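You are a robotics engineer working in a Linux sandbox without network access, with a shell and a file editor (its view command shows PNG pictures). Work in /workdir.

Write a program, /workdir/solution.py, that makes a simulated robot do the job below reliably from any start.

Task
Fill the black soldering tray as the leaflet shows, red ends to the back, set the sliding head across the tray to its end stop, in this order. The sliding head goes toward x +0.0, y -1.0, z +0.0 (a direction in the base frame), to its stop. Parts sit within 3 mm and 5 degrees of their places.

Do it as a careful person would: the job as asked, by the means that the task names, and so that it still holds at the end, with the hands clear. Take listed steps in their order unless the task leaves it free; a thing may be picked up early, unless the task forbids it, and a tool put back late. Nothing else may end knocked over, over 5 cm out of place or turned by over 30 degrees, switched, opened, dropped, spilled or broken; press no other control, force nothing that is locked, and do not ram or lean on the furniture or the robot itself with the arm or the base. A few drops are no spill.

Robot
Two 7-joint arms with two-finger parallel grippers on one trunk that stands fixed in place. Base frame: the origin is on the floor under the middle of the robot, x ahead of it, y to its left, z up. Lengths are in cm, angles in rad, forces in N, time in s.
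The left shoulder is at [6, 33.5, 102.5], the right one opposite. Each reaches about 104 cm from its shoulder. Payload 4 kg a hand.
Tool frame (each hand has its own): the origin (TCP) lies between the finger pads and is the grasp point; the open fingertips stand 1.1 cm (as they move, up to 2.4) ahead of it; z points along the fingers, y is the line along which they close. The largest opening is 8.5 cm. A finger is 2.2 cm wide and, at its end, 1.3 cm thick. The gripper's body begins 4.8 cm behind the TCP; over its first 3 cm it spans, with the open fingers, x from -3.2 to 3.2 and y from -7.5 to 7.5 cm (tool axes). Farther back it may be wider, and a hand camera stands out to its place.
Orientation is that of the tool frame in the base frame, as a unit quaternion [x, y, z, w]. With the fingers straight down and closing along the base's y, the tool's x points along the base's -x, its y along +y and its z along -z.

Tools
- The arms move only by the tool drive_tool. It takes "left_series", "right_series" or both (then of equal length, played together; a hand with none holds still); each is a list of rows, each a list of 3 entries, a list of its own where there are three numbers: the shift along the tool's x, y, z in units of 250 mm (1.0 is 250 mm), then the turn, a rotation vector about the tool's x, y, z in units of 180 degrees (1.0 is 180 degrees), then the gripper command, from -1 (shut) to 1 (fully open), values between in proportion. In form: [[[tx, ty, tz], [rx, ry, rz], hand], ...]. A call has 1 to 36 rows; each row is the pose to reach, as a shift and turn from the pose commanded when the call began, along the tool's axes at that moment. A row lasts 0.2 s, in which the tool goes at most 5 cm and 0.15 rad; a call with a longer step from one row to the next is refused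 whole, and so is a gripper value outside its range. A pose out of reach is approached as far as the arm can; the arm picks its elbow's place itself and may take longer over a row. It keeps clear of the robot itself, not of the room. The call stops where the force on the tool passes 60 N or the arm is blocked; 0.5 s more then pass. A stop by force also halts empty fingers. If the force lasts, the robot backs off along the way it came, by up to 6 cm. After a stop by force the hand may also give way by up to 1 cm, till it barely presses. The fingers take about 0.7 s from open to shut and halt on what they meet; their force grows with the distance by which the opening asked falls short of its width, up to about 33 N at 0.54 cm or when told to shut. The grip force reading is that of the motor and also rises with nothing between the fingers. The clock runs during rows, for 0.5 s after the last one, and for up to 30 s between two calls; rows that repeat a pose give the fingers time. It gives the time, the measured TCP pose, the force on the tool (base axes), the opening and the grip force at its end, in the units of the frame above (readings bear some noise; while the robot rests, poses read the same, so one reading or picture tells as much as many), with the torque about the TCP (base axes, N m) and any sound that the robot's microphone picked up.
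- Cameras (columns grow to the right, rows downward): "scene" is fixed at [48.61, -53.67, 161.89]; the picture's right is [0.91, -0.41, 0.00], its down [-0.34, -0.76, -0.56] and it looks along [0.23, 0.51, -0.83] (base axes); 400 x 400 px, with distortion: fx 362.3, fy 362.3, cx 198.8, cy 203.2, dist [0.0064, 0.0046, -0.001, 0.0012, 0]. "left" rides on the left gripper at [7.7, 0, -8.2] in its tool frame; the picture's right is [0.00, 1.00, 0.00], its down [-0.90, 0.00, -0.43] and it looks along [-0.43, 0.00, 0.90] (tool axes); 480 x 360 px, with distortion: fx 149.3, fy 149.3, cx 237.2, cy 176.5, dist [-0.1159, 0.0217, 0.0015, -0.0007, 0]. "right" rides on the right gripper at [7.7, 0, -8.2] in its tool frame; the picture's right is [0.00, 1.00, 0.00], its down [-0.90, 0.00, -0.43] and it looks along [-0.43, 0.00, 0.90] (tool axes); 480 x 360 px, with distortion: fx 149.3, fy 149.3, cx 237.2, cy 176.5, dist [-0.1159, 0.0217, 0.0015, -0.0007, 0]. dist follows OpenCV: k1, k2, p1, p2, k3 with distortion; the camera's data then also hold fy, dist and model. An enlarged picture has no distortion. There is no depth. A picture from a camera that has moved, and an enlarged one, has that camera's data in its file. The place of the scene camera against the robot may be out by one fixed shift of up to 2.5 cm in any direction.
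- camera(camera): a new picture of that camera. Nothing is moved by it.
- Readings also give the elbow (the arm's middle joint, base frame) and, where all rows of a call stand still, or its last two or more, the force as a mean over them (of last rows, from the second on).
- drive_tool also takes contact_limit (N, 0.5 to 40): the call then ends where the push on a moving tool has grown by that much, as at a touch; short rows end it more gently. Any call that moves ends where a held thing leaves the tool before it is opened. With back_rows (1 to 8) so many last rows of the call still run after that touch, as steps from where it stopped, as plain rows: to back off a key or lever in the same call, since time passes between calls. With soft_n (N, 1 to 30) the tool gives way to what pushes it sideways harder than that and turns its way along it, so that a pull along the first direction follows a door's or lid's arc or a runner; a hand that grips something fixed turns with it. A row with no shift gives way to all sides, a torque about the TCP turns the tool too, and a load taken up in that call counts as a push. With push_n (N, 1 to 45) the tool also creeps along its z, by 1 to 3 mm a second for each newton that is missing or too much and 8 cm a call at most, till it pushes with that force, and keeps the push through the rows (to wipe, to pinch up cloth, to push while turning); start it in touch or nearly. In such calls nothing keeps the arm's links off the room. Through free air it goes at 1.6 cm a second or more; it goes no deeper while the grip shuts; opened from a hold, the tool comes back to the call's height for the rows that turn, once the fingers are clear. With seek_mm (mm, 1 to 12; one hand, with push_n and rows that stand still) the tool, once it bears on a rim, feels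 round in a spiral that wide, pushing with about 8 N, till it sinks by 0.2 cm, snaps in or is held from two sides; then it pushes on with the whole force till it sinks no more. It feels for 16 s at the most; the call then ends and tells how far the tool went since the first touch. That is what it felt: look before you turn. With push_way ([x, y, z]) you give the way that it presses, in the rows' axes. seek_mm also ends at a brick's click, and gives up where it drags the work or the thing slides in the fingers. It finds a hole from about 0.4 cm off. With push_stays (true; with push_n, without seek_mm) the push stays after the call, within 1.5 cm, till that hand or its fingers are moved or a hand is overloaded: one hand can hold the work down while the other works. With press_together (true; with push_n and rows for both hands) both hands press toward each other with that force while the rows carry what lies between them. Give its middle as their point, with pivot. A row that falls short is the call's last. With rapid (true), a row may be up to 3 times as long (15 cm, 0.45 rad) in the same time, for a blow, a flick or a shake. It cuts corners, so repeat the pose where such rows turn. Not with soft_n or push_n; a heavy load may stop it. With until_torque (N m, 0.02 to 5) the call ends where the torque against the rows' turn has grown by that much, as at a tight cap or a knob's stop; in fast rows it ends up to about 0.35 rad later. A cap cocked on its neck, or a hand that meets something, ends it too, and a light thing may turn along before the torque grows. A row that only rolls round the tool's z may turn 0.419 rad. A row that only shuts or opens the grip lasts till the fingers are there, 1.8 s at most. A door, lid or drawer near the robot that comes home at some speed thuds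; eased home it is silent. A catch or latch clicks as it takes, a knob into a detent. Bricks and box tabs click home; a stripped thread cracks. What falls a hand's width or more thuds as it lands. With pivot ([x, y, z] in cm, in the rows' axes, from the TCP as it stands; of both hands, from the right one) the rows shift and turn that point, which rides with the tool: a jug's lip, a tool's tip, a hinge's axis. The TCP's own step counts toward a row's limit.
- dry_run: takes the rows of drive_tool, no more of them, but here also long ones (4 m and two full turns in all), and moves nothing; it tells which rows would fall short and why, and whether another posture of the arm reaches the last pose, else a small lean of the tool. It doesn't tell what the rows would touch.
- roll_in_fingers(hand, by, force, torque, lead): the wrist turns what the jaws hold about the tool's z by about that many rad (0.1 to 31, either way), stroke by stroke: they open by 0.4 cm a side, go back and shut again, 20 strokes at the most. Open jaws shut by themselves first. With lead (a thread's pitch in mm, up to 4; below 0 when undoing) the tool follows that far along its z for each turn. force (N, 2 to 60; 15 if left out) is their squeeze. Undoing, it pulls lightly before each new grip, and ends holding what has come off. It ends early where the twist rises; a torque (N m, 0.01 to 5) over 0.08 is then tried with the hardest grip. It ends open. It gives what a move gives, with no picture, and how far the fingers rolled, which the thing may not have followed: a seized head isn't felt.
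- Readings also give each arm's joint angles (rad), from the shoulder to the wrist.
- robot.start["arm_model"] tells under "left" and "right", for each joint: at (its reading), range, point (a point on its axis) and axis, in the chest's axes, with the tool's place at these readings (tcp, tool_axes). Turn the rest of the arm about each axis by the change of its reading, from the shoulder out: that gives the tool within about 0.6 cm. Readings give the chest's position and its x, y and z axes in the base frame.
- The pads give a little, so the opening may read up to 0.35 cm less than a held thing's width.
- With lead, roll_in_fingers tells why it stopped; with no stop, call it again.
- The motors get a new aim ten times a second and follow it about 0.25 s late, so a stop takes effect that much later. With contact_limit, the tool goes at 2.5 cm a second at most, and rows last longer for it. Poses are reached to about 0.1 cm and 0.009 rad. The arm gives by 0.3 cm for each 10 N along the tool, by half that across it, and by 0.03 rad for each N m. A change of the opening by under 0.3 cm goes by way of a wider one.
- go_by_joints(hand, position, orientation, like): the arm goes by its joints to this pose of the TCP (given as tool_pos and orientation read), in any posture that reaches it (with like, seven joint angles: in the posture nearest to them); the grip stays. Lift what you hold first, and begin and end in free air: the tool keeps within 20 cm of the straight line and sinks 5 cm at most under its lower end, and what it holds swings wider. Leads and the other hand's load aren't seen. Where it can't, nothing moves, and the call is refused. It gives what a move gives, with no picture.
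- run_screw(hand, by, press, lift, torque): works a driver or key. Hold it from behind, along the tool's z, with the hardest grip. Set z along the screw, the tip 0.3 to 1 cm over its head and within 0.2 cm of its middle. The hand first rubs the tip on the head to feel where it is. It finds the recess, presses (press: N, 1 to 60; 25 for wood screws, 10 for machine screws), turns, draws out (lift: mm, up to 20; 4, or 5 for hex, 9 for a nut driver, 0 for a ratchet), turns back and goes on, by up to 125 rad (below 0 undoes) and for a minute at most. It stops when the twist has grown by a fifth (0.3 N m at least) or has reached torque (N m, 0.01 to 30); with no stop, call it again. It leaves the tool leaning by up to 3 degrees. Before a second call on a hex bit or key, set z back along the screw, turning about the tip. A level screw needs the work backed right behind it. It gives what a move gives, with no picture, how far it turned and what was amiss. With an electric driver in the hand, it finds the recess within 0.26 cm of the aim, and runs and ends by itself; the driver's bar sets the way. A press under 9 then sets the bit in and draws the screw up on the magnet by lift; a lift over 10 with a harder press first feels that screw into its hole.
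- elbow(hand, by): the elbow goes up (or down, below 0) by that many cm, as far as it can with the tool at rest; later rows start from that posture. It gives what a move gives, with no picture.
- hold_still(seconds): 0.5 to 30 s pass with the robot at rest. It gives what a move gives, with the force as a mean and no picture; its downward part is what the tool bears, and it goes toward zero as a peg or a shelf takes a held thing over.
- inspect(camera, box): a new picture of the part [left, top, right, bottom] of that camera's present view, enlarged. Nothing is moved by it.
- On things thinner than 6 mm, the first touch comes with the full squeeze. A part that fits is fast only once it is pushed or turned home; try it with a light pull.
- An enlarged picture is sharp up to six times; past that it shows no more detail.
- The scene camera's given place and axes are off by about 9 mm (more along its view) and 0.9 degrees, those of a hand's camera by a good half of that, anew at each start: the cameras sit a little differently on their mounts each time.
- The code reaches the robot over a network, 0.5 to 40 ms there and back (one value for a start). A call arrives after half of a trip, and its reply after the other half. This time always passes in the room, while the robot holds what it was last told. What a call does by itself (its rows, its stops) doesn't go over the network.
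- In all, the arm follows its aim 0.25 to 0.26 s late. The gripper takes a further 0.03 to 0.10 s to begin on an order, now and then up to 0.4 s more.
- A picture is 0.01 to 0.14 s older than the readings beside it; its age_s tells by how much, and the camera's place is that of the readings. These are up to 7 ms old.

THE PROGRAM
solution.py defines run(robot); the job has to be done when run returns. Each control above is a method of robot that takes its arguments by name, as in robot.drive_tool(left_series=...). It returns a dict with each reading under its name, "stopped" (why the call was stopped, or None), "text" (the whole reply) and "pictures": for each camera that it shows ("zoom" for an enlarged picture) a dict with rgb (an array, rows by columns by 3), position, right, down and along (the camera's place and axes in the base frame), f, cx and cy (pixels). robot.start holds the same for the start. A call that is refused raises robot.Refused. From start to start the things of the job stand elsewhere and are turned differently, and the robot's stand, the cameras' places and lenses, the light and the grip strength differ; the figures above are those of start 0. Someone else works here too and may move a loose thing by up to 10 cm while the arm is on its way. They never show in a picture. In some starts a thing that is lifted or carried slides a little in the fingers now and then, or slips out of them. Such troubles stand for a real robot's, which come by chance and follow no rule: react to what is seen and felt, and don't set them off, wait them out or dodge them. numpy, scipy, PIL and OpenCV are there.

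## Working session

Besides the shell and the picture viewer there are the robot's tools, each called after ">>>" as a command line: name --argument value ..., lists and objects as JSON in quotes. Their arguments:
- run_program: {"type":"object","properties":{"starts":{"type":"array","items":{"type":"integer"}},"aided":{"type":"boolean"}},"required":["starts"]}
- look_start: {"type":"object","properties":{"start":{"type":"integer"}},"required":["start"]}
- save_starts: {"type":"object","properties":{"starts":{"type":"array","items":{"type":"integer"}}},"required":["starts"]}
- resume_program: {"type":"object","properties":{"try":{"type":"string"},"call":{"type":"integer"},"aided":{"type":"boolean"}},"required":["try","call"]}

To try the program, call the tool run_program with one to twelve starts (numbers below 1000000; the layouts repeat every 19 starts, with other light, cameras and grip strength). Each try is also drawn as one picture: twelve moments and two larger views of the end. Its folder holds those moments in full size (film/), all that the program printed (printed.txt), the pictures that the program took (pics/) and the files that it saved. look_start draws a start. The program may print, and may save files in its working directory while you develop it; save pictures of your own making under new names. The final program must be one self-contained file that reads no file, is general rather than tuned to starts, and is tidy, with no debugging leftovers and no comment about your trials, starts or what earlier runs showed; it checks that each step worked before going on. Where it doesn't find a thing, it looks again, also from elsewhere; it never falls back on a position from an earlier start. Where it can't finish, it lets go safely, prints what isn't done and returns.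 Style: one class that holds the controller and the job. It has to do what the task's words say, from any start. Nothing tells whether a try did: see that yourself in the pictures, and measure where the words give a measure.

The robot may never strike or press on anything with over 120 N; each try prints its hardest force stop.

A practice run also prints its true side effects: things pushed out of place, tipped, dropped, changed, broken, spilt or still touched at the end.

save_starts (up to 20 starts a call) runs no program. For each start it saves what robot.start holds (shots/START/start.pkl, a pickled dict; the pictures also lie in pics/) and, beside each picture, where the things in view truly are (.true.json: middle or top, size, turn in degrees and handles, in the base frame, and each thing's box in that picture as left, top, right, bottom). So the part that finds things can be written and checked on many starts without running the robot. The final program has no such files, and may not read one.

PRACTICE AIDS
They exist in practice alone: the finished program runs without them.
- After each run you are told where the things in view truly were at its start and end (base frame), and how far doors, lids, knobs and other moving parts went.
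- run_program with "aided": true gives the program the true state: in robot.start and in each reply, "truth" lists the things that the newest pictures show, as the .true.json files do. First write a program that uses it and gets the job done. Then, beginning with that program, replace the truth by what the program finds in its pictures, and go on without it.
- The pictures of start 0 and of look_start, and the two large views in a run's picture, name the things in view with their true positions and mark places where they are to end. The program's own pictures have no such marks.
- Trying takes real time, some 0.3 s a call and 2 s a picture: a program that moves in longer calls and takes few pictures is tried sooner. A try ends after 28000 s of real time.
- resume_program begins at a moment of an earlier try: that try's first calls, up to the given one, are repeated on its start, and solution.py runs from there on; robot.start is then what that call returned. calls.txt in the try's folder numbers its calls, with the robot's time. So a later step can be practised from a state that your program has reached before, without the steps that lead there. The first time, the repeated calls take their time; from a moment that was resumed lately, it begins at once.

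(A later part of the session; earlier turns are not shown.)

```bash
cd /workdir/dev; cat src/e_job.py | head -330
```

```text
    # ------------------------------------------------------------ finding loose parts

    def on_tray(self, pose):
        """A pose's position in the tray's frame."""
        return carry(inv(self.tray), pose[:3, 3])

    def known(self, model):
        return [part for part in self.loose if part.model is model]

    def forget(self, parts):
        self.loose = [part for part in self.loose if all(part is not other for other in parts)]

    def accounted_for(self, model):
        """The poses of all parts of one kind that are in their slots or known to lie elsewhere."""
        seated = [self.tray @ slot.pose for slot in self.slots if slot.filled and slot.model is model]
        return seated + [part.pose for part in self.known(model)]

    def enter(self, model, pose, examined):
        """List a loose part, unless it is one that is accounted for or it cannot be on the bench."""
        x, y, z = self.on_tray(pose)
        new = all(distance(pose, other) > 1 for other in self.accounted_for(model))
        if new and x < 32 and abs(y) < 52 and BENCH - .5 < z < 6:
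            self.loose.append(Record(model=model, pose=pose, examined=examined))

    def notice(self, view, model):
        """Take a closer look at each patch in a view that may be an unknown part of some kind."""
        height = self.tray[2, 3] + BENCH + 1.3
        marks = [carry(self.tray, (7.15, y, -.36)) for y in COLUMNS if model is PANEL]
        seated = [(self.tray @ slot.pose, grown(BAR.boxes, .4)) for slot in self.slots if slot.filled and slot.model is BAR]
        for place, yaw in patches(view, model.patch, height, seated):
            points = marks + [carry(pose, model.patch.centre) for pose in self.accounted_for(model)]
            if any(norm(on_level(view, pixels(view, point), height)[0] - place) < .8 for point in points):
                continue
            closer = self.look(place, 3 + model.bounds[1] + .8 * model.patch.centre[0])
            pose, quality = identify(closer, model, place, yaw)
            self.note("identify", model.name, quality, twist(pose))
            if quality > .65:
                pose = self.surfaced(view, pose) if model is BAR else pose
                self.enter(model, self.grounded(view, model, pose), examined=False)

    def surfaced(self, view, bar):
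        """A bar's pose, moved toward the camera until it is not sunk into what lies under it."""
        supports, nearer = np.vstack([self.ground, TRAY.slab]), unit(view.eye - bar[:3, 3])
        poses = [shifted(bar, step * nearer) for step in np.arange(0, 7, .2)]
        points = skin(BAR.bounds, 1)
        return next((pose for pose in poses if gap(carry(inv(self.tray) @ pose, points), supports) > -.3), bar)

    def grounded(self, view, model, pose):
        """A pose set upright and moved along the line of sight onto the bench, if the part seems to stand there."""
        level = self.tray[2, 3] + BENCH - model.bounds[4]
        place = on_level(view, pixels(view, pose[:3, 3]), level)[0]
        upright = flat(.25 * pose[:3, 3] + .75 * place, heading(pose))
        apart = gap(carry(inv(self.tray) @ upright, skin(model.bounds, 1)), self.ground[1:]) > -.1
        standing = model is not PANEL and apart and pose[2, 2] > .99 and abs(pose[2, 3] - level) < 1
        return upright if standing else pose

    def examine(self, part):
        """Settle from several slanting views how a tumbled link lies; one view often leaves that open."""
        point, views = part.pose[:3, 3], []
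        self.forget([part])
        self.use("left" if self.on_tray(part.pose)[1] > -5 else "right")
        self.asked[self.hand] = FULL_OPENING
        for yaw in (0, -50, -100, 50, -150):
            pose = next(self.viewpoints(point, 17, (-5, 10, 25, 45), (yaw,)), None)
            if pose is not None and len(views) < 3:
                self.travel(pose)
                views.append(self.look(point, 4))
        if not views:
            return
        pose, quality = reconcile(views, part.model, point)
        self.note("EXAMINE", quality, len(views), pose[:3, 3], "tilt", np.degrees(np.arccos(pose[2, 2])))
        if quality > .62:
            self.enter(part.model, pose, examined=True)

    def examine_all(self):
        for part in self.known(LINK):
            if is_tumbled(part) and not part.examined:
                self.examine(part)

    def missing(self, model):
        """How many parts of one kind are neither in their slots nor known to lie elsewhere."""
        return sum(slot.model is model for slot in self.slots) - len(self.accounted_for(model))

    def survey(self, model, variant):
        """Look over the bench, from the likeliest place on, until all parts of one kind are accounted for."""
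        away = 28 + .42 * model.bounds[1]
        for spot in sorted(self.SPOTS, key=lambda spot: norm(spot - self.on_tray(self.sought)[:2])):
            if self.missing(model) <= 0:
                return
            self.use("left" if spot[1] > 0 else "right")
            point = carry(self.tray, (*spot, BENCH))
            poses = list(islice(self.viewpoints(point, away), 2 * variant + 1))
            if poses:
                self.asked[self.hand] = FULL_OPENING
                self.travel(poses[-1])
                self.notice(self.look(point, away - 12.5), model)
                self.examine_all()

    def map_rack(self):
        """Note where the rack stands, from the panels that lie on it."""
        places = [self.on_tray(part.pose) for part in self.known(PANEL)]
        self.ground = np.vstack([GROUND, *(RACK + np.repeat((x, y, -.85), 2) for x, y, z in places if x < -10 and z > -1.4)])

    # ------------------------------------------------------------ choosing a part and a grasp

    def wrist_turn(self, hand, start, goal):
        return np.degrees(abs(attitude(hand, goal) - attitude(hand, start))[2])

    def placing(self, hand, start, slot, hold, width, margin=1.0, swings=(0,)):
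        """The nearest pose, in the tray's frame, in which a part that is held in some way can be set into a slot."""
        targets = [slot.pose @ flat(yaw=turn) for turn in slot.model.turns]
        targets.sort(key=lambda target: self.wrist_turn(hand, start, self.tray @ target @ inv(hold)))
        for target in [target @ frame(turn=swing * hold[1, :3]) for target, swing in product(targets, swings)]:
            tool = self.tray @ target @ inv(hold)
            if (tool[2, 2] < -.55 and tool[2, 0] > -.4 and reaches(hand, shifted(tool, self.ABOVE))
                    and self.room(tool, MACHINE, width) > margin and self.room(tool, TRAY.boxes, width) > .08
                    and self.room(tool, GROUND, width) > -.15):
                return target
        return None

    def carrying(self, hand, tool, slot, grasp):
        """What it costs to bring a part from a grasp into a slot, with a fresh grasp on the way if need be."""
        hold = pinched(inv(grasp.tool))
        target = self.placing(hand, tool, slot, hold, grasp.width, 2.5)
        if target is None:
            _, tilt, fall = set_down(frame(), slot.model, hold, grasp.width)
            return 4 + tilt / 10 + 4 * (tilt > 42) + 2 * fall
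        return self.wrist_turn(hand, tool, self.tray @ target @ inv(hold)) / 150

    def leeway(self, tool, opening, part):
        """How far the open hand stays from everything but the part that it is after."""
        points = carry(tool, gripper_skin(opening))
        others = [(other.pose, other.model.boxes) for other in self.loose if other is not part]
        others += [(self.tray @ slot.pose, slot.model.boxes) for slot in self.slots if slot.filled]
        others = [other for other in others if distance(other[0], tool) < 7 + other[1].max()]
        return min(gap(carry(inv(pose), points), boxes) for pose, boxes in [(self.tray, FIXTURES), *others])

    def way_out(self, hand, tool, grasp, part):
        """The roomiest straight way from a grasp up into the open, and the room along it."""
        back, aside = -tool[:3, 2], np.array([0, SIDE[hand], 0])
        ways = [4.2 * unit(way) for way in (part.pose[:3, :3] @ grasp.up, back, back + (.4, 0, 0), back + .4 * aside)]
        rooms = [min(.9, *(self.leeway(shifted(tool, way * share), grasp.opening, part) for share in (.15, .3, .5, .75, 1)))
                 if way[2] > 2 and reaches(hand, shifted(tool, way)) else -9 for way in ways]
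        return ways[np.argmax(rooms)], max(rooms)

    def plan(self, slot, parts, hands=HANDS):
        """The best part for a slot, and the hand and grasp with which to take it."""
        best = Record(cost=45, part=None)
        for (part, ways), hand in product([(part, ways_to_take(part)) for part in parts], hands):
            middle = self.on_tray(part.pose)
            base = (norm(middle - slot.pose[:3, 3]) / 25 + .5 * (hand != self.hand)
                    + max(0, -SIDE[hand] * middle[1]) / 10 + max(0, -SIDE[hand] * slot.pose[1, 3]) / 10)
            for grasp in ways:
                cost, tool = base + grasp.cost, part.pose @ grasp.tool
                if cost > best.cost:
                    break
                if (not reaches(hand, tool) or tool[2, 2] > -.55
                        or self.room(tool, self.ground, grasp.width or grasp.opening) < -.12):
                    continue
                room = self.leeway(tool, grasp.opening, part)
                cost += sum(4 for other in self.failed if distance(tool, other) < 1 and angle(tool, other) < 12)
                cost += 3 * max(0, -tool[2, 0] - .2)
                if cost + crowding(room) < best.cost and grasp.width:
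                    cost += self.carrying(hand, tool, slot, grasp)
                if cost + crowding(room) < best.cost:
                    way, room_out = self.way_out(hand, tool, grasp, part)
                    cost += crowding(min(room, room_out))
                    if cost < best.cost:
                        best = Record(cost=cost, part=part, hand=hand, grasp=grasp, way=way, room=min(room, room_out))
        return best if best.part else None

    # ------------------------------------------------------------ picking up

    def best_seen(self, model, pose):
        """Where to look for a part under the hand; of a bar, the end on the camera's side has to be in view."""
        along = pose[:3, 0] * (self.here()[:3, 0] @ pose[:3, 0])
        return pose[:3, 3] + 6 * along * (model is BAR)

    def sight(self, part):
        """A part's pose as seen from close by, or None if it is no longer there."""
        model = part.model
        view = self.look(self.best_seen(model, part.pose), 3.5 + .8 * model.bounds[1])
        guesses = [part.pose @ flat(yaw=turn) for turn in np.arange(-2, 3) * 5 / model.bounds[1]]
        tilt = .02 if part.pose[2, 2] > .995 else .1
        for edges in model.close_ups or [model]:
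            pose, quality = locate(view, edges, guesses, 1.0, (.5, .5, .3, tilt, tilt, .2))
            self.note("sight", quality, twist(inv(part.pose) @ pose))
            if quality > .78:
                break
        if quality < (.5 if part.examined else .78):
            part.examined = False
            for place, yaw in patches(view, model.patch, part.pose[2, 3]):
                if norm(place - carry(part.pose, model.patch.centre)) < 1.2 + model.patch.play:
                    pose, quality = max((pose, quality), identify(view, model, place, yaw), key=lambda find: find[1])
                    self.note("resight", quality, twist(inv(part.pose) @ pose))
        return self.grounded(view, model, pose) if quality > .5 else None

    def grip(self, part, grasp):
        """Shut the fingers on a part. It counts as held if it has the right width; a tumbled link has many."""
        self.set_opening(0)
        self.forget([part])
        narrowest, widest = (.55, 2.5) if is_tumbled(part) else (grasp.width - .35, grasp.width + .25)
        if narrowest < self.opening() < widest:
            self.held = Record(model=part.model, width=self.opening(), narrowest=narrowest - .2,
                               hold=pinched(inv(self.here()) @ part.pose))
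            self.vacated.append(part)
        else:
            self.set_opening(grasp.opening)

    def sweep_out(self, part, grasp):
        """Close the fingers most of the way, at an even height over the bench, so that one of them pushes a link along."""
        start = self.here()
        for opening in (7.6, 6.4, 4.8, 2.4):
            self.drive([start @ frame((0, 0, fingertip(FULL_OPENING) - fingertip(opening)))])
            self.set_opening(opening)
        self.set_opening(3.2)
        part.pose, part.examined = part.pose @ frame(grasp.sweep), False

    def pick(self, plan):
        """Take a part up, unless it turns out to lie elsewhere than thought, or has to be swept out first."""
        part, grasp = plan.part, plan.grasp
        self.note("PLAN", plan.hand, part.model.name, part.pose[:3, 3], "cost", plan.cost, "room", plan.room, "att", np.degrees(attitude(plan.hand, part.pose @ grasp.tool)).round(), grasp.width, grasp.opening, plan.way)
        self.use(plan.hand)
        self.set_opening(grasp.opening if grasp.width else 2)
        self.failed.append(part.pose @ grasp.tool)
        self.sought = part.pose
        self.travel(shifted(part.pose @ grasp.tool, plan.way))
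        self.set_opening(grasp.opening)
        pose = self.sight(part)
        if pose is None:
            self.forget([part])
            raise Mishap(f"a {part.model.name} is not where it was")
        tool = pose @ grasp.tool
        moved, part.pose = distance(pose, part.pose) > .7 or angle(pose, part.pose) > 12, pose
        room = self.leeway(tool, grasp.opening, part)
        self.note("room now", room, "stretch", stretch(self.hand, tool))
        if moved or room < min(plan.room, .5) - .15 or stretch(self.hand, tool) > REACH + .25:
            part.examined = part.examined and not moved
            self.failed.pop()
            return
        legs = [(shifted(tool, .85 * plan.way), .4), (shifted(tool, .45 * plan.way), .4), (tool, .18)]
        left = self.feel(legs, 4) if room > .6 else self.feel(legs, 7, soft=3)
        self.note("approach left", left)
        down = left < 1.3 * grasp.bite
        if down and grasp.width:
            self.grip(part, grasp)
        elif down:
            self.sweep_out(part, grasp)
        above = shifted(self.here(), plan.way * (1 - left / norm(plan.way)))
        if self.feel([(above, .5)], 12, soft=30 if room > .6 else 5) > 3 and self.held:
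            self.let_go()
        if self.held or down and not grasp.width:
            self.failed.pop()
        else:
            raise Mishap(f"a {part.model.name} could not be gripped")

    def take_over(self, bar, giver, slot):
        """Grip a bar beside the hand that holds it out, in a way that suits a slot; gives the new hold, or None."""
        def cost(grasp):
            tool = bar @ grasp.tool
            apart = gap(carry(inv(giver) @ tool, gripper_skin(3.2)), gripper_boxes(3.2))
            suits = self.placing(self.hand, tool, slot, inv(grasp.tool), grasp.width, 2) is not None
            return grasp.cost + 20 * (not suits) + 100 * (apart < 1.8 or not reaches(self.hand, tool))

        grasp = min(BAR.handovers, key=cost).tool
        self.set_opening(3.2)
        self.travel(bar @ shifted(grasp, self.ABOVE))
        view = self.look(self.best_seen(BAR, bar), 15)
        bar, quality = locate(view, BAR.seated, [bar], 1.0, (.5, .5, .03, .01, .003, .05))
        self.note("held out", quality, twist(inv(view.tool) @ bar), twist(grasp))
        if quality < .5 or self.feel([(bar @ shifted(grasp, (0, 0, 2)), .4), (bar @ grasp, .2)], 4) > .5:
            return None
        self.set_opening(0)
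        if not BAR.narrow < self.opening() < 1.65:
            return None
        return Record(model=BAR, width=self.opening(), narrowest=.85, hold=pinched(inv(self.here()) @ bar))

    def hand_over(self, slot):
        """A bar that feels narrow is held by its holed faces; pass it to the other hand, a quarter turn round."""
        giver, taker = HANDS[::SIDE[self.hand]]
        given, taken = self.held, None
        hold, roll = given.hold @ flat(yaw=180 * (given.hold[0, 0] < 0)), SIDE[giver] * np.pi / 4
        self.travel(self.tray @ frame((-4, -6, 4.8), (-roll, 0, 0)) @ inv(hold))
        try:
            self.hand, self.held = taker, None
            taken = self.take_over(self.tool[giver] @ hold @ frame(turn=(2 * roll, 0, 0)), self.tool[giver], slot)
        finally:
            self.hand, keeper = (giver, taker) if taken else (taker, giver)
            self.set_opening(3.2)
            self.move(self.here() @ frame((0, 0, -6)))
            self.use(keeper)
            self.held = taken or given
        if not taken:
            raise Mishap("the other hand did not get hold of a bar")

    # ------------------------------------------------------------ setting down

    def look_at_slot(self, slot, pose):
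        """A view of a part at or over its slot, and the tray's pose as that view shows it."""
        model = slot.model
        view = self.look(self.best_seen(model, pose) + (0, 0, -1), 4 + (.7 if model is BAR else .55) * model.bounds[1])
        screens = [(pose, model.bounds[None])]
        screens += [(self.tray @ other.pose, other.model.bounds[None]) for other in self.slots if other.filled]
        tray, quality = locate(view, TRAY, [self.tray], .4, (.3, .3, .2, .0005, .0005, .02), screens)
        self.note("local tray", quality, twist(inv(self.tray) @ tray))
        return view, tray if quality > .5 else self.tray

    def check_hold(self, view):
        """Measure how the part sits in the fingers; tells whether it could be made out."""
        model, hold = self.held.model, self.held.hold
        edges, ways = model.gripped or model, [unit(np.cross(view.tool[:3, 1], (0, 0, 1)))]
        across, reach = abs(hold[1, :3]) > .7, min(1.3, .2 * model.bounds[1])
        spread = np.r_[np.where(across, .1, (reach, reach, reach / 4)), np.where(across, .03, .01)]
        pose, quality = locate(view, edges, [view.tool @ hold], reach, spread, ways=ways)
        self.note("hold", quality, twist(inv(view.tool @ hold) @ pose), twist(inv(view.tool) @ pose)[:3])
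        if quality < .82:
            slips = [shifted(view.tool @ hold @ frame(turn=tilt * hold[1, :3]), (0, 0, -drop))
                     for drop, tilt in product(np.arange(-1, 7) * .17, np.arange(-4, 5) * model.swing)]
            slid, fitting = locate(view, edges, slips, reach, spread * (1, 1, 2, 2, 2, 1), ways=ways)
            self.note("wide hold", fitting, twist(inv(view.tool @ hold) @ slid))
            if fitting > max(.65, quality + .15):
                pose, quality = slid, fitting
        if quality > .55:
            self.held.hold = inv(view.tool) @ pose
        return quality > .55

    def let_go(self):
        """Open the fingers wider than any of the part, and draw them off it."""
        span = np.ptp(carry(self.held.hold, skin(self.held.model.bounds, np.inf))[:, 1])
        self.held = None
```

```bash
cd /workdir/dev; cat src/e_job.py | tail -n +327; cat src/z_run.py
```

```text
    def let_go(self):
        """Open the fingers wider than any of the part, and draw them off it."""
        span = np.ptp(carry(self.held.hold, skin(self.held.model.bounds, np.inf))[:, 1])
        self.held = None
        self.set_opening(max(span, self.opening()) + .45)
        self.feel([(shifted(self.here(), (0, 0, 3.8)), .5)], 12)

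    def line_up(self, slot):
        """Bring the held part over its slot; gives the tool pose that will seat it, or None if there is none."""
        tray, looked_from = self.tray, None
        swings = (0, .05, -.05, .1, -.1) if slot.model is LINK else (0,)
        for _ in range(5):
            target = self.placing(self.hand, self.here(), slot, self.held.hold, self.held.width, swings=swings)
            if target is None:
                break
            tool = tray @ target @ inv(self.held.hold)
            hover = shifted(tool, self.HOVER)
            if looked_from is not None and distance(looked_from, hover) < .7 and angle(looked_from, hover) < 3:
                return tool
            if distance(self.here(), hover) > 1.5 or angle(self.here(), hover) > 10:
                self.travel(shifted(tool, self.ABOVE))
            self.feel([(hover, .5)], 4)
            view, tray = self.look_at_slot(slot, self.here() @ self.held.hold)
            if not self.check_hold(view):
                break
            looked_from = view.tool
        return None

    def insert(self, slot):
        """Lower the held part into its slot, wobbling it if it catches; tells whether it went in."""
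        aside = self.tray[:3, 0] * .2 * np.sign(slot.pose[0, 3]) * (slot.model is PANEL)
        for wobble in (.1 * (slot.model is BAR), .1, .15, .1):
            tool = self.line_up(slot)
            if tool is None:
                break
            legs = [(shifted(tool, aside + (0, 0, 2.3)), .4)]
            if slot.model is PANEL:
                legs += [(shifted(tool, aside + (0, 0, .9)), .25), (shifted(tool, (0, 0, .65)), .15)]
            left = self.feel(legs + [(shifted(tool, (0, 0, -.12)), .06 if wobble else .11)], 8 if wobble else 5, wobble)
            self.note("INSERT", slot.model.name, "wobble", wobble, "left", left)
            if left < .35:
                self.let_go()
                return True
            self.feel([(shifted(self.here(), (0, 0, 3.5 - left)), .5)], 12)
        return False

    def suits_for_leaving(self, tool):
        """Whether the held part can be left at a tool pose, and taken well from there even if it falls over."""
        pose = tool @ self.held.hold
        corners, top = carry(pose, skin(self.held.model.bounds, 1)), pose[:3, 2]
        again = leaning(pose[:3, 3] + (0, 0, 2), np.degrees(np.arctan2(-top[1], -top[0])), 45)
        tools = [tool, again] if top[2] < .75 else [tool]
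        raised = GROUND[1] if self.held.model is PANEL else self.ground[1:]
        return (all(reaches(self.hand, shifted(tool, self.ABOVE)) for tool in tools)
                and all(self.leeway(tool, round(self.held.width + 1.5, 1), None) > 1 for tool in tools)
                and self.room(tool, self.ground, self.held.width) > -.15 and self.room(tool, NEIGHBOURS) > 1
                and gap(carry(inv(self.tray), corners), np.vstack([MACHINE, NEIGHBOURS, raised])) > 1
                and all(gap(carry(inv(part.pose), corners), part.model.boxes) > 2 for part in self.loose))

    def put_aside(self):
        """Set the held part down on a free place, as nearly upright as the hand can, to take it afresh."""
        model, hand, hold = self.held.model, self.hand, self.held.hold
        places = [part.pose @ flat(yaw=yaw) for part in self.vacated for yaw in (0, 180)
                  if part.model is model is not LINK and part.pose[2, 2] > .998 and self.on_tray(part.pose)[0] < 10]
        places += [self.tray @ flat((x, SIDE[hand] * y, BENCH - model.bounds[4]), yaw)
                   for x, y, yaw in product((5, -1, -6), (34, 38, 41), range(0, 360, 30))]
        tools = [set_down(place, model, hold, self.held.width)[0] for place in places]
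        tools.sort(key=lambda tool: distance(tool, self.here()) + self.wrist_turn(hand, self.here(), tool) / 8)
        tool = next(filter(self.suits_for_leaving, tools), None)
        if tool is None:
            raise Mishap("there is no free place on the bench")
        self.note("ASIDE", (tool @ hold)[:3, 3], "tilt", np.degrees(np.arccos(min(1, (tool @ hold)[2, 2]))), "att", np.degrees(attitude(hand, tool)).round())
        self.travel(shifted(tool, self.ABOVE))
        self.feel([(shifted(tool, (0, 0, 1.5)), .4), (shifted(tool, (0, 0, -.8)), .12)], 3)
        self.sought = self.here() @ hold
        self.failed.append(self.here())
        self.let_go()

    def looks_seated(self, slot):
        """Whether the hand's camera shows a part lying true in a slot."""
        view, tray = self.look_at_slot(slot, self.tray @ slot.pose)
        edges = slot.model.seated or slot.model
        pose, quality = locate(view, edges, [tray @ slot.pose], .4, (.3, .3, .1, .03, .03, .1))
        off, corners = inv(tray @ slot.pose) @ pose, skin(slot.model.bounds, np.inf)
        worst = norm(carry(off, corners) - corners, axis=1).max()
        self.note("SEATED", slot.model.name, quality, worst, twist(off))
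        return quality > .55 and worst < (.6 if slot.model is BAR else .33) and abs(twist(off)[5]) < np.radians(4)

    def is_seated(self, slot):
        """Check a slot from where the hand is and, in doubt, from better places."""
        if self.looks_seated(slot):
            return True
        self.asked[self.hand] = FULL_OPENING
        for pose in islice(self.viewpoints((self.tray @ slot.pose)[:3, 3], 17 + slot.model.bounds[1]), 0, 4, 3):
            self.travel(pose)
            if self.looks_seated(slot):
                return True
        return False

    def fetch(self, slot):
        """Look for parts that suit a slot, as far as need be, and take one up; strays on the tray come first."""
        model = slot.model
        self.examine_all()
        if not self.known(model) or self.missing(model) > 0 and self.searches < 2:
            self.survey(model, self.searches % 3)
            self.searches += self.missing(model) > 0
        if self.ground is GROUND:
            self.map_rack()
        strays = [part for part in self.known(model) if norm(self.on_tray(part.pose)[:2] / (10.5, 18), np.inf) < 1]
        inside = [part for part in strays if distance(part.pose, self.tray @ slot.pose) < .6]
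        if inside and self.is_seated(slot):
            slot.filled = True
            self.forget(inside)
            return
        plan = self.plan(slot, strays) or self.plan(slot, self.known(model))
        if plan is None:
            self.forget(self.known(model))
            self.searches += 1
        else:
            self.pick(plan)

    def fill(self, slot):
        """Get a part into a slot, starting over after any mishap."""
        self.sought, self.searches = self.tray @ flat((*slot.model.usual, 0)), 0
        for _ in range(20):
            try:
                if not self.held:
                    self.fetch(slot)
                if self.held and slot.model is BAR and self.held.width < BAR.narrow:
                    self.hand_over(slot)
                if self.held and self.insert(slot):
                    self.sought = self.here()
                    slot.filled = self.is_seated(slot)
                elif self.held:
                    self.put_aside()
            except Mishap as mishap:
                self.note("MISHAP", mishap)
                self.sought = self.here()
                self.withdraw()
            if slot.filled:
                return
        raise Mishap(f"a {slot.model.name} would not go into its place")

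    def fill_all(self, model):
        """Fill the slots for one kind of part, and look them over once more before they get covered."""
        slots = [slot for slot in self.slots if slot.model is model]
        for _ in range(3):
            for slot in slots:
                if not slot.filled:
                    self.fill(slot)
            self.asked[self.hand] = FULL_OPENING
            self.travel(next(self.viewpoints(self.tray[:3, 3], 24)))
            for slot in slots:
                slot.filled = self.is_seated(slot)
            if all(slot.filled for slot in slots):
                return
        raise Mishap(f"a {model.name} does not stay in its place")

    # ------------------------------------------------------------ the head

    def handle_grip(self, along):
        return self.tray @ leaning((0, along, 17.2), -30, 30)

    def find_head(self, likely):
        """How far along the rail the head stands, going by its yellow spool; the likeliest place is tried first."""
        for along in [likely, *range(HEAD_START, HEAD_STOP - 1, -8)]:
            self.move(shifted(self.handle_grip(along), (-3, 0, 7)))
            view = self.look(carry(self.tray, (10, along, 11)), 12)
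            spots = np.argwhere(coloured(view, (58, 90), 70))[:, ::-1]
            points = carry(inv(self.tray), on_level(view, spots, self.tray[2, 3] + 12.5))
            places = points[(abs(points[:, 0] - 10.2) < 3) & (abs(points[:, 1] - along) < 9), 1]
            if len(places) > 100:
                low, high = np.percentile(places, (3, 97))
                self.note("HEAD", len(places), low, high)
                if 2.3 < high - low < 5:
                    return (low + high) / 2
        raise Mishap("the head is not to be found")

    def slide_head(self):
        """Take the head by its handle and ease it along the rail to its stop."""
        self.use("left")
        self.asked[self.hand] = FULL_OPENING
        self.travel(shifted(self.handle_grip(HEAD_START), (-3, 0, 7)))
        along = self.find_head(HEAD_START)
        for _ in range(4):
            self.move(shifted(self.handle_grip(along), (-3, 0, 7)))
            if self.feel([(self.handle_grip(along), .5)], 6) < .5:
                self.set_opening(0)
            felt_stop = False
            if 2.4 < self.opening() < 4.5:
                self.feel([(self.handle_grip(min(along, HEAD_STOP + 1)), .5)], 25, soft=10)
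                felt_stop = self.feel([(self.handle_grip(HEAD_STOP - 1.2), .1)], 10, soft=10) > .3
            self.set_opening(FULL_OPENING)
            self.move(shifted(self.here(), (-3, 0, 7)))
            along = self.find_head(self.on_tray(self.here())[1])
            if felt_stop and along < HEAD_STOP + .6:
                self.move(self.home_pose())
                return
        raise Mishap("the head did not get to its stop")

    # ------------------------------------------------------------ the whole job

    def give_up(self):
        """Set down whatever is held, and take the hand away."""
        for step in (self.withdraw, lambda: self.held and self.put_aside(), lambda: self.travel(self.home_pose())):
            try:
                step()
            except Mishap as mishap:
                print(f"While clearing up, {mishap}.")

    def run(self):
        try:
            for self.hand in HANDS:
                self.untwist()
            for hand in HANDS[::-1]:
                self.use(hand)
                self.calibrate()
            for model in (PANEL, LINK, BAR):
                self.fill_all(model)
            self.slide_head()
            print("Done: the tray is filled and the head stands at its stop.")
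        except Mishap as mishap:
            missing = [slot.model.name for slot in self.slots if not slot.filled]
            print(f"Not done: {mishap}. Parts not in place: {', '.join(missing) or 'none'}. The head is not at its stop.")
            if self.tray is not None:
                self.give_up()


def run(robot):
    TrayJob(robot).run()
```

```bash
cd /workdir/dev; cat src/d_robot.py
```

```text
# ---------------------------------------------------------------- the job

class Mishap(Exception):
    """A step did not go as planned."""


class TrayJob:
    POSTURE = [0.3, 0.5, -0.1, 1.4, 0.0, 1.1, -0.3]
    ABOVE, HOVER = (0, 0, 4.2), (0, 0, 3.4)
    SPOTS = [(-14, 8), (-14, 28), (-14, -10), (0, 35), (17, 27), (0, -32), (0, 8), (0, -8), (-14, -30),
             (14, 40), (14, -36), (-6, 46), (-4, -44)]

    def __init__(self, robot):
        self.robot = robot
        self.state = robot.start
        self.lens = {hand: robot.start["pictures"][hand] for hand in HANDS}
        self.mount = {hand: MOUNT for hand in HANDS}
        self.tool = {hand: self.reading(hand) for hand in HANDS}
        self.averaged = {hand: 1 for hand in HANDS}
        self.asked = {hand: FULL_OPENING for hand in HANDS}
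        self.hand = "left"
        self.tray = self.held = self.sought = None
        self.ground, self.searches = GROUND, 0
        self.loose, self.vacated, self.failed = [], [], []
        self.slots = [Record(model=model, pose=pose, filled=False) for model, pose in
                      [(PANEL, flat((ROWS[0], y, -.32))) for y in COLUMNS]
                      + [(PANEL, flat((ROWS[1], y, -.32))) for y in COLUMNS[::-1]]
                      + [(LINK, flat((0, y, .53), 90)) for y in COLUMNS]
                      + [(BAR, flat((x, 0, .43), 90)) for x in ROWS]]

    # ------------------------------------------------------------ plain moves of the working hand

    def reading(self, hand):
        return frame(self.state[f"{hand}_tool_pos"], Rotation.from_quat(self.state[f"{hand}_orientation"]).as_rotvec())

    def here(self):
        return self.tool[self.hand]

    def opening(self):
        return float(np.clip(self.state[f"{self.hand}_gripper_width"], 0, FULL_OPENING))

    def arrive(self, aim):
        """Take in a move's result. The arm is steadier than its readings, so they only nudge the known pose."""
        hand, reading = self.hand, self.reading(self.hand)
        arrived = not self.state["stopped"] and distance(reading, aim) < .7 and angle(reading, aim) < 3
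        self.averaged[hand] = min(self.averaged[hand] + 1, 15) if arrived else 1
        nudge = twist(inv(aim) @ reading) / self.averaged[hand]
        self.tool[hand] = aim @ frame(nudge[:3], nudge[3:])
        if self.held and self.opening() < self.held.narrowest:
            self.held = None
            raise Mishap("a part slipped out of the fingers")
        return arrived

    def command(self, control, **arguments):
        try:
            return getattr(self.robot, control)(**arguments)
        except self.robot.Refused as refusal:
            raise Mishap(f"the robot refused a call ({refusal})") from refusal

    def drive(self, poses, **options):
        """Drive through some poses, one row each; tells whether the tool got to the last."""
        grip = 2 * self.asked[self.hand] / FULL_OPENING - 1
        for first in range(0, len(poses), 36):
            batch = poses[first:first + 36]
            steps = [twist(inv(self.here()) @ pose) for pose in batch]
            rows = [[(step[:3] / 25).tolist(), (step[3:] / np.pi).tolist(), grip] for step in steps]
            self.state = self.command("drive_tool", **{f"{self.hand}_series": rows}, **options)
            if not self.arrive(batch[-1]):
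                return False
        return True

    def move(self, goal):
        return self.drive(between(self.hand, self.here(), goal) + [goal])

    def feel(self, legs, force, wobble=0.0, soft=30):
        """Creep along some legs, each a goal and a step, until something is touched; gives the distance left.

        A touch counts once it stops the tool a second time at the same place. The arm follows its rows
        most exactly in the soft mode, which is by default so stiff that it does not give way.
        """
        poses = [self.here()]
        for goal, step in legs:
            start = poses[-1]
            way = twist(inv(start) @ goal)
            count = int(max(norm(way[:3]) / step, norm(way[3:]) / .05)) + 1
            poses += [start @ frame(way[:3] * k / count, way[3:] * k / count) for k in range(1, count + 1)]
        for k in range(2, count):
            poses[-k] = shifted(poses[-k], wobble * np.array([np.cos(k), np.sin(k), 0]))
        while len(poses) > 1:
            before = self.here()
            if self.drive(poses[1:], contact_limit=force, soft_n=soft) or distance(before, self.here()) < .3:
                break
            poses = poses[max(1, np.argmin([distance(pose, self.here()) for pose in poses])):]
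        return float((self.here() - goal)[:3, 3] @ unit((start - goal)[:3, 3]))

    def set_opening(self, opening):
        if opening != self.asked[self.hand] or abs(opening - self.opening()) > .3:
            self.asked[self.hand] = opening
            self.drive([self.here()])

    def home_pose(self):
        return leaning((46, 35 * SIDE[self.hand], 105), 0, 10)

    def untwist(self):
        """Bring the arm into the posture from which it works."""
        goal = self.home_pose()
        self.state = self.command("go_by_joints", hand=self.hand, position=goal[:3, 3].tolist(), like=self.POSTURE,
                                  orientation=Rotation.from_matrix(goal[:3, :3]).as_quat().tolist())
        self.arrive(goal)

    def use(self, hand):
        """Make a hand the working one, once the other is out of the way."""
        if hand != self.hand:
            self.travel(self.home_pose())
            self.hand = hand

    # ------------------------------------------------------------ travelling

    def room(self, tool, boxes, opening=None):
        """How far the hand, with what it holds, stays from some boxes in the tray's frame."""
        points = gripper_skin(round(opening or max(self.opening(), self.asked[self.hand]), 1))
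        if self.held and not opening:
            points = np.vstack([points, carry(self.held.hold, skin(self.held.model.bounds, 1))])
        return gap(carry(inv(self.tray) @ tool, points), boxes)

    def is_free(self, start, goal, tight):
        """Whether a straight way keeps clear of things; near some tight places, it need only be no tighter."""
        longest = max(REACH, stretch(self.hand, start), stretch(self.hand, goal)) + .01
        return all(stretch(self.hand, pose) < longest
                   and self.room(pose, CLUTTER) > min(1, *(room - .2 + .08 * distance(pose, end) for end, room in tight))
                   for pose in between(self.hand, start, goal, 1.5))

    def stations(self, pose):
        """Places by way of which the hand may come to a pose or leave it."""
        side, (x, y, z) = SIDE[self.hand], self.on_tray(pose)
        shifts = [(0, 0, 2), (0, 0, 5), (0, 0, 10), (-3, 0, 16), (-5, 0, 24)]
        shifts += [(-5, 0, 2), (-10, 0, 2), (0, 4 * side, 0), (-.7, 4 * side, 1), (-1.5, 9 * side, 1)]
        shifts += [(front - x, aside - y, max(0, 4.5 - z)) for front in (-9.5, -13) for aside in (y, 14, 34 * side, 42 * side)]
        places = [shifted(pose, shift) for shift in shifts] + [pose @ frame((0, 0, -back)) for back in (8, 16, 24)]
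        return [place for place in places if stretch(self.hand, place) < REACH + .3 and self.room(place, CLUTTER) > .8]

    def route(self, goal):
        """Tool poses along the shortest and lowest way found that keeps clear of the machine."""
        start = self.here()
        tight = [(end, self.room(end, CLUTTER)) for end in (start, goal)]
        places = [start, goal, *self.stations(start), *self.stations(goal)]
        queue, reached = [(0, 0, [0])], set()
        while queue:
            _, length, way = heappop(queue)
            last = places[way[-1]]
            if way[-1] in reached or reached and not self.is_free(places[way[-2]], last, tight):
                continue
            if last is goal:
                return [pose for a, b in zip(way, way[1:]) for pose in between(self.hand, places[a], places[b])] + [goal]
            reached.add(way[-1])
            for k, place in enumerate(places):
                further = length + 3 + norm((place - last)[:3, 3] * (1, 1, 7 if self.held else 1))
                heappush(queue, (further + distance(place, goal), further, way + [k]))
        raise Mishap("there is no clear way for the hand")

    def withdraw(self):
        """Feel the way up into the open, if the hand is down among things."""
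        if self.room(self.here(), CLUTTER) < 1:
            places = [shifted(self.here(), (0, 0, 3.8)), self.here() @ frame((0, 0, -4.5))]
            self.feel([(max(places, key=lambda place: min(1, self.room(place, MACHINE))), .5)], 12)

    def travel(self, goal):
        """Go to a pose; an arm that gets stuck on the way is brought back into its usual posture first."""
        if self.drive(self.route(goal)):
            return
        self.withdraw()
        self.drive(self.route(shifted(self.here(), (self.home_pose() - self.here())[:3, 3])))
        if distance(self.here(), self.home_pose()) < 8:
            self.untwist()
        if not self.drive(self.route(goal)):
            raise Mishap("the arm did not get through")

    # ------------------------------------------------------------ looking

    def look(self, point, radius):
        """An enlarged picture of the surroundings of a point."""
        lens, tool = self.lens[self.hand], self.here()
        world = inv(tool @ self.mount[self.hand])
        x, y, depth = carry(world, point)
        off = np.array([x, y]) / depth
        squeeze = 1 + lens["dist"][0] * (off @ off) + lens["dist"][1] * (off @ off) ** 2
        size = np.array(lens["rgb"].shape[1::-1])
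        half = size / size[1] * np.clip(lens["f"] * np.arctan(radius / depth), 27, size[1] / 2 - 1)
        middle = np.clip((lens["cx"], lens["cy"]) + lens["f"] * off * squeeze, half, size - half)
        box = [int(side) for side in (*(middle - half), *(middle + half))]
        picture = self.command("inspect", camera=self.hand, box=box)["pictures"]["zoom"]
        rgb = cv2.GaussianBlur(picture["rgb"].astype(np.float32), (0, 0), .7)
        screens = [(tool, gripper_boxes(self.opening()))] + ([] if self.tray is None else [(self.tray, MACHINE)])
        return Record(image=np.log(rgb + 20), hsv=cv2.cvtColor(rgb.astype(np.uint8), cv2.COLOR_RGB2HSV),
                      focus=picture["f"], centre=np.array([picture["cx"], picture["cy"]]), world=world,
                      eye=inv(world)[:3, 3], tool=tool, screens=screens)

    def viewpoints(self, point, away, leans=(20, 30, 40, 50), yaws=(0, -30, 30, -60, 60, -90)):
        """Tool poses from which the camera sees a point from so far away."""
        sight = carry(MOUNT, away * unit(np.array([0, -.12, 1])))
        for lean, yaw in product(leans, yaws):
            pose = leaning((0, 0, 0), yaw * SIDE[self.hand], lean)
            pose[:3, 3] = point - carry(pose, sight)
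            eye, aim = carry(inv(self.tray), [(pose @ MOUNT)[:3, 3], point])
            if (stretch(self.hand, pose) < REACH - .8 and self.room(pose, CLUTTER) > 1.2
                    and not crosses(eye, aim[None], grown(MACHINE, .8))[0]):
                yield pose

    def find_fingertips(self):
        """The pose of the point between the open fingertips, in the camera's frame."""
        best = Record(quality=0)
        for x, y in ((62, 38), (56, 44), (66, 30), (58, 22)):
            self.move(leaning((x, y * SIDE[self.hand], 104), 0, 28))
            model, tips = pads_model(self.opening()), self.here() @ frame((0, 0, fingertip(self.opening())))
            view = self.look(carry(tips, (0, 0, -.7)), 5.5)
            view.screens = []
            tips, _ = sweep(view, model, [tips @ frame((0, 0, z)) for z in np.arange(-2, 2.1, .2)], 1.5, .1)
            tips, quality = fit([view], model, tips, (1, 1, 1, .003, .003, .03), (.25, .12, .06))
            self.note("pads", quality, twist(inv(view.tool) @ tips))
            if quality > best.quality:
                best = Record(quality=quality, pose=view.world @ tips)
            if quality > .8:
                break
        if best.quality < .5:
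            raise Mishap("the camera does not show the fingers")
        return best.pose

    def find_tray(self):
        """Search the bench for the tray, from one place after another."""
        for x, y in ((52, 8), (52, -5), (58, 25), (45, 12)):
            self.move(leaning((x, y * SIDE[self.hand], 104), 0, 25))
            guess = flat((x + 18, 0, 76))
            view = self.look(guess[:3, 3], 35)
            pose, _ = sweep(view, TRAY.border, [guess @ flat(yaw=yaw) for yaw in range(-15, 16, 5)], 22, .6)
            pose, quality = fit([view], TRAY.border, pose, (3, 3, 3, .005, .005, .1), (1.5, 1, .5, .3))
            self.note("tray", quality, twist(pose))
            if quality > .55:
                return pose
        raise Mishap("the tray is not to be found")

    def calibrate(self):
        """Work out how the camera sits on the hand, and where the tray stands, from views of fingers and tray."""
        side, sightings = SIDE[self.hand], []
        tips, tips_on_tool = self.find_fingertips(), np.array([0, 0, fingertip(self.opening())])
        first = self.mount[self.hand] = shifted(MOUNT, tips_on_tool - (MOUNT @ tips)[:3, 3])
        if self.tray is None:
            self.tray = self.find_tray()
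        for place, yaw, lean in (((-6, 3, 11), 0, 20), ((-1, 2, 11), -90, 22), ((-6, 2, 11), -170, 5),
                                 ((-8, 6, 9), -30, 30), ((-5, 4, 10), 45, 12)):
            self.travel(leaning(carry(self.tray, np.multiply(place, (1, side, 1))), yaw * side, lean))
            view = self.look(self.tray[:3, 3], 15)
            pose, _ = sweep(view, TRAY, [shifted(self.tray, (0, 0, z)) for z in (0, -.4, .4, -.8, .8)], 1.6, .2)
            pose, quality = fit([view], TRAY, pose, (1, 1, 1, .01, .01, .03), (.3, .2, .12, .06))
            self.note("sighting", quality, twist(pose))
            if quality > .5:
                sightings.append((view.tool, view.world @ pose))
            if len(sightings) == 4:
                break
        if len(sightings) < 3:
            raise Mishap("the tray is not seen well enough")

        def unpack(x):
            return first @ frame(x[:3], x[3:6]), flat(x[6:9], x[9])

        def misses(x):
            mount, tray = unpack(x)
            seen = [twist(inv(tray) @ tool @ mount @ pose) * (1, 1, 1, 15, 15, 30) for tool, pose in sightings]
            fingers = twist(mount @ tips)
            return np.concatenate([*seen, 3 * (fingers[:3] - tips_on_tool), [fingers[3:] @ (-18, 0, 24)]])

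        result = least_squares(misses, np.r_[np.zeros(6), self.tray[:3, 3], 0], loss="soft_l1", f_scale=.1)
        self.mount[self.hand], self.tray = unpack(result.x)
        self.note("calib", self.hand, result.x, np.sqrt((result.fun[:-4].reshape(-1, 6) ** 2).mean(0)), len(sightings), result.fun[-4:])
```

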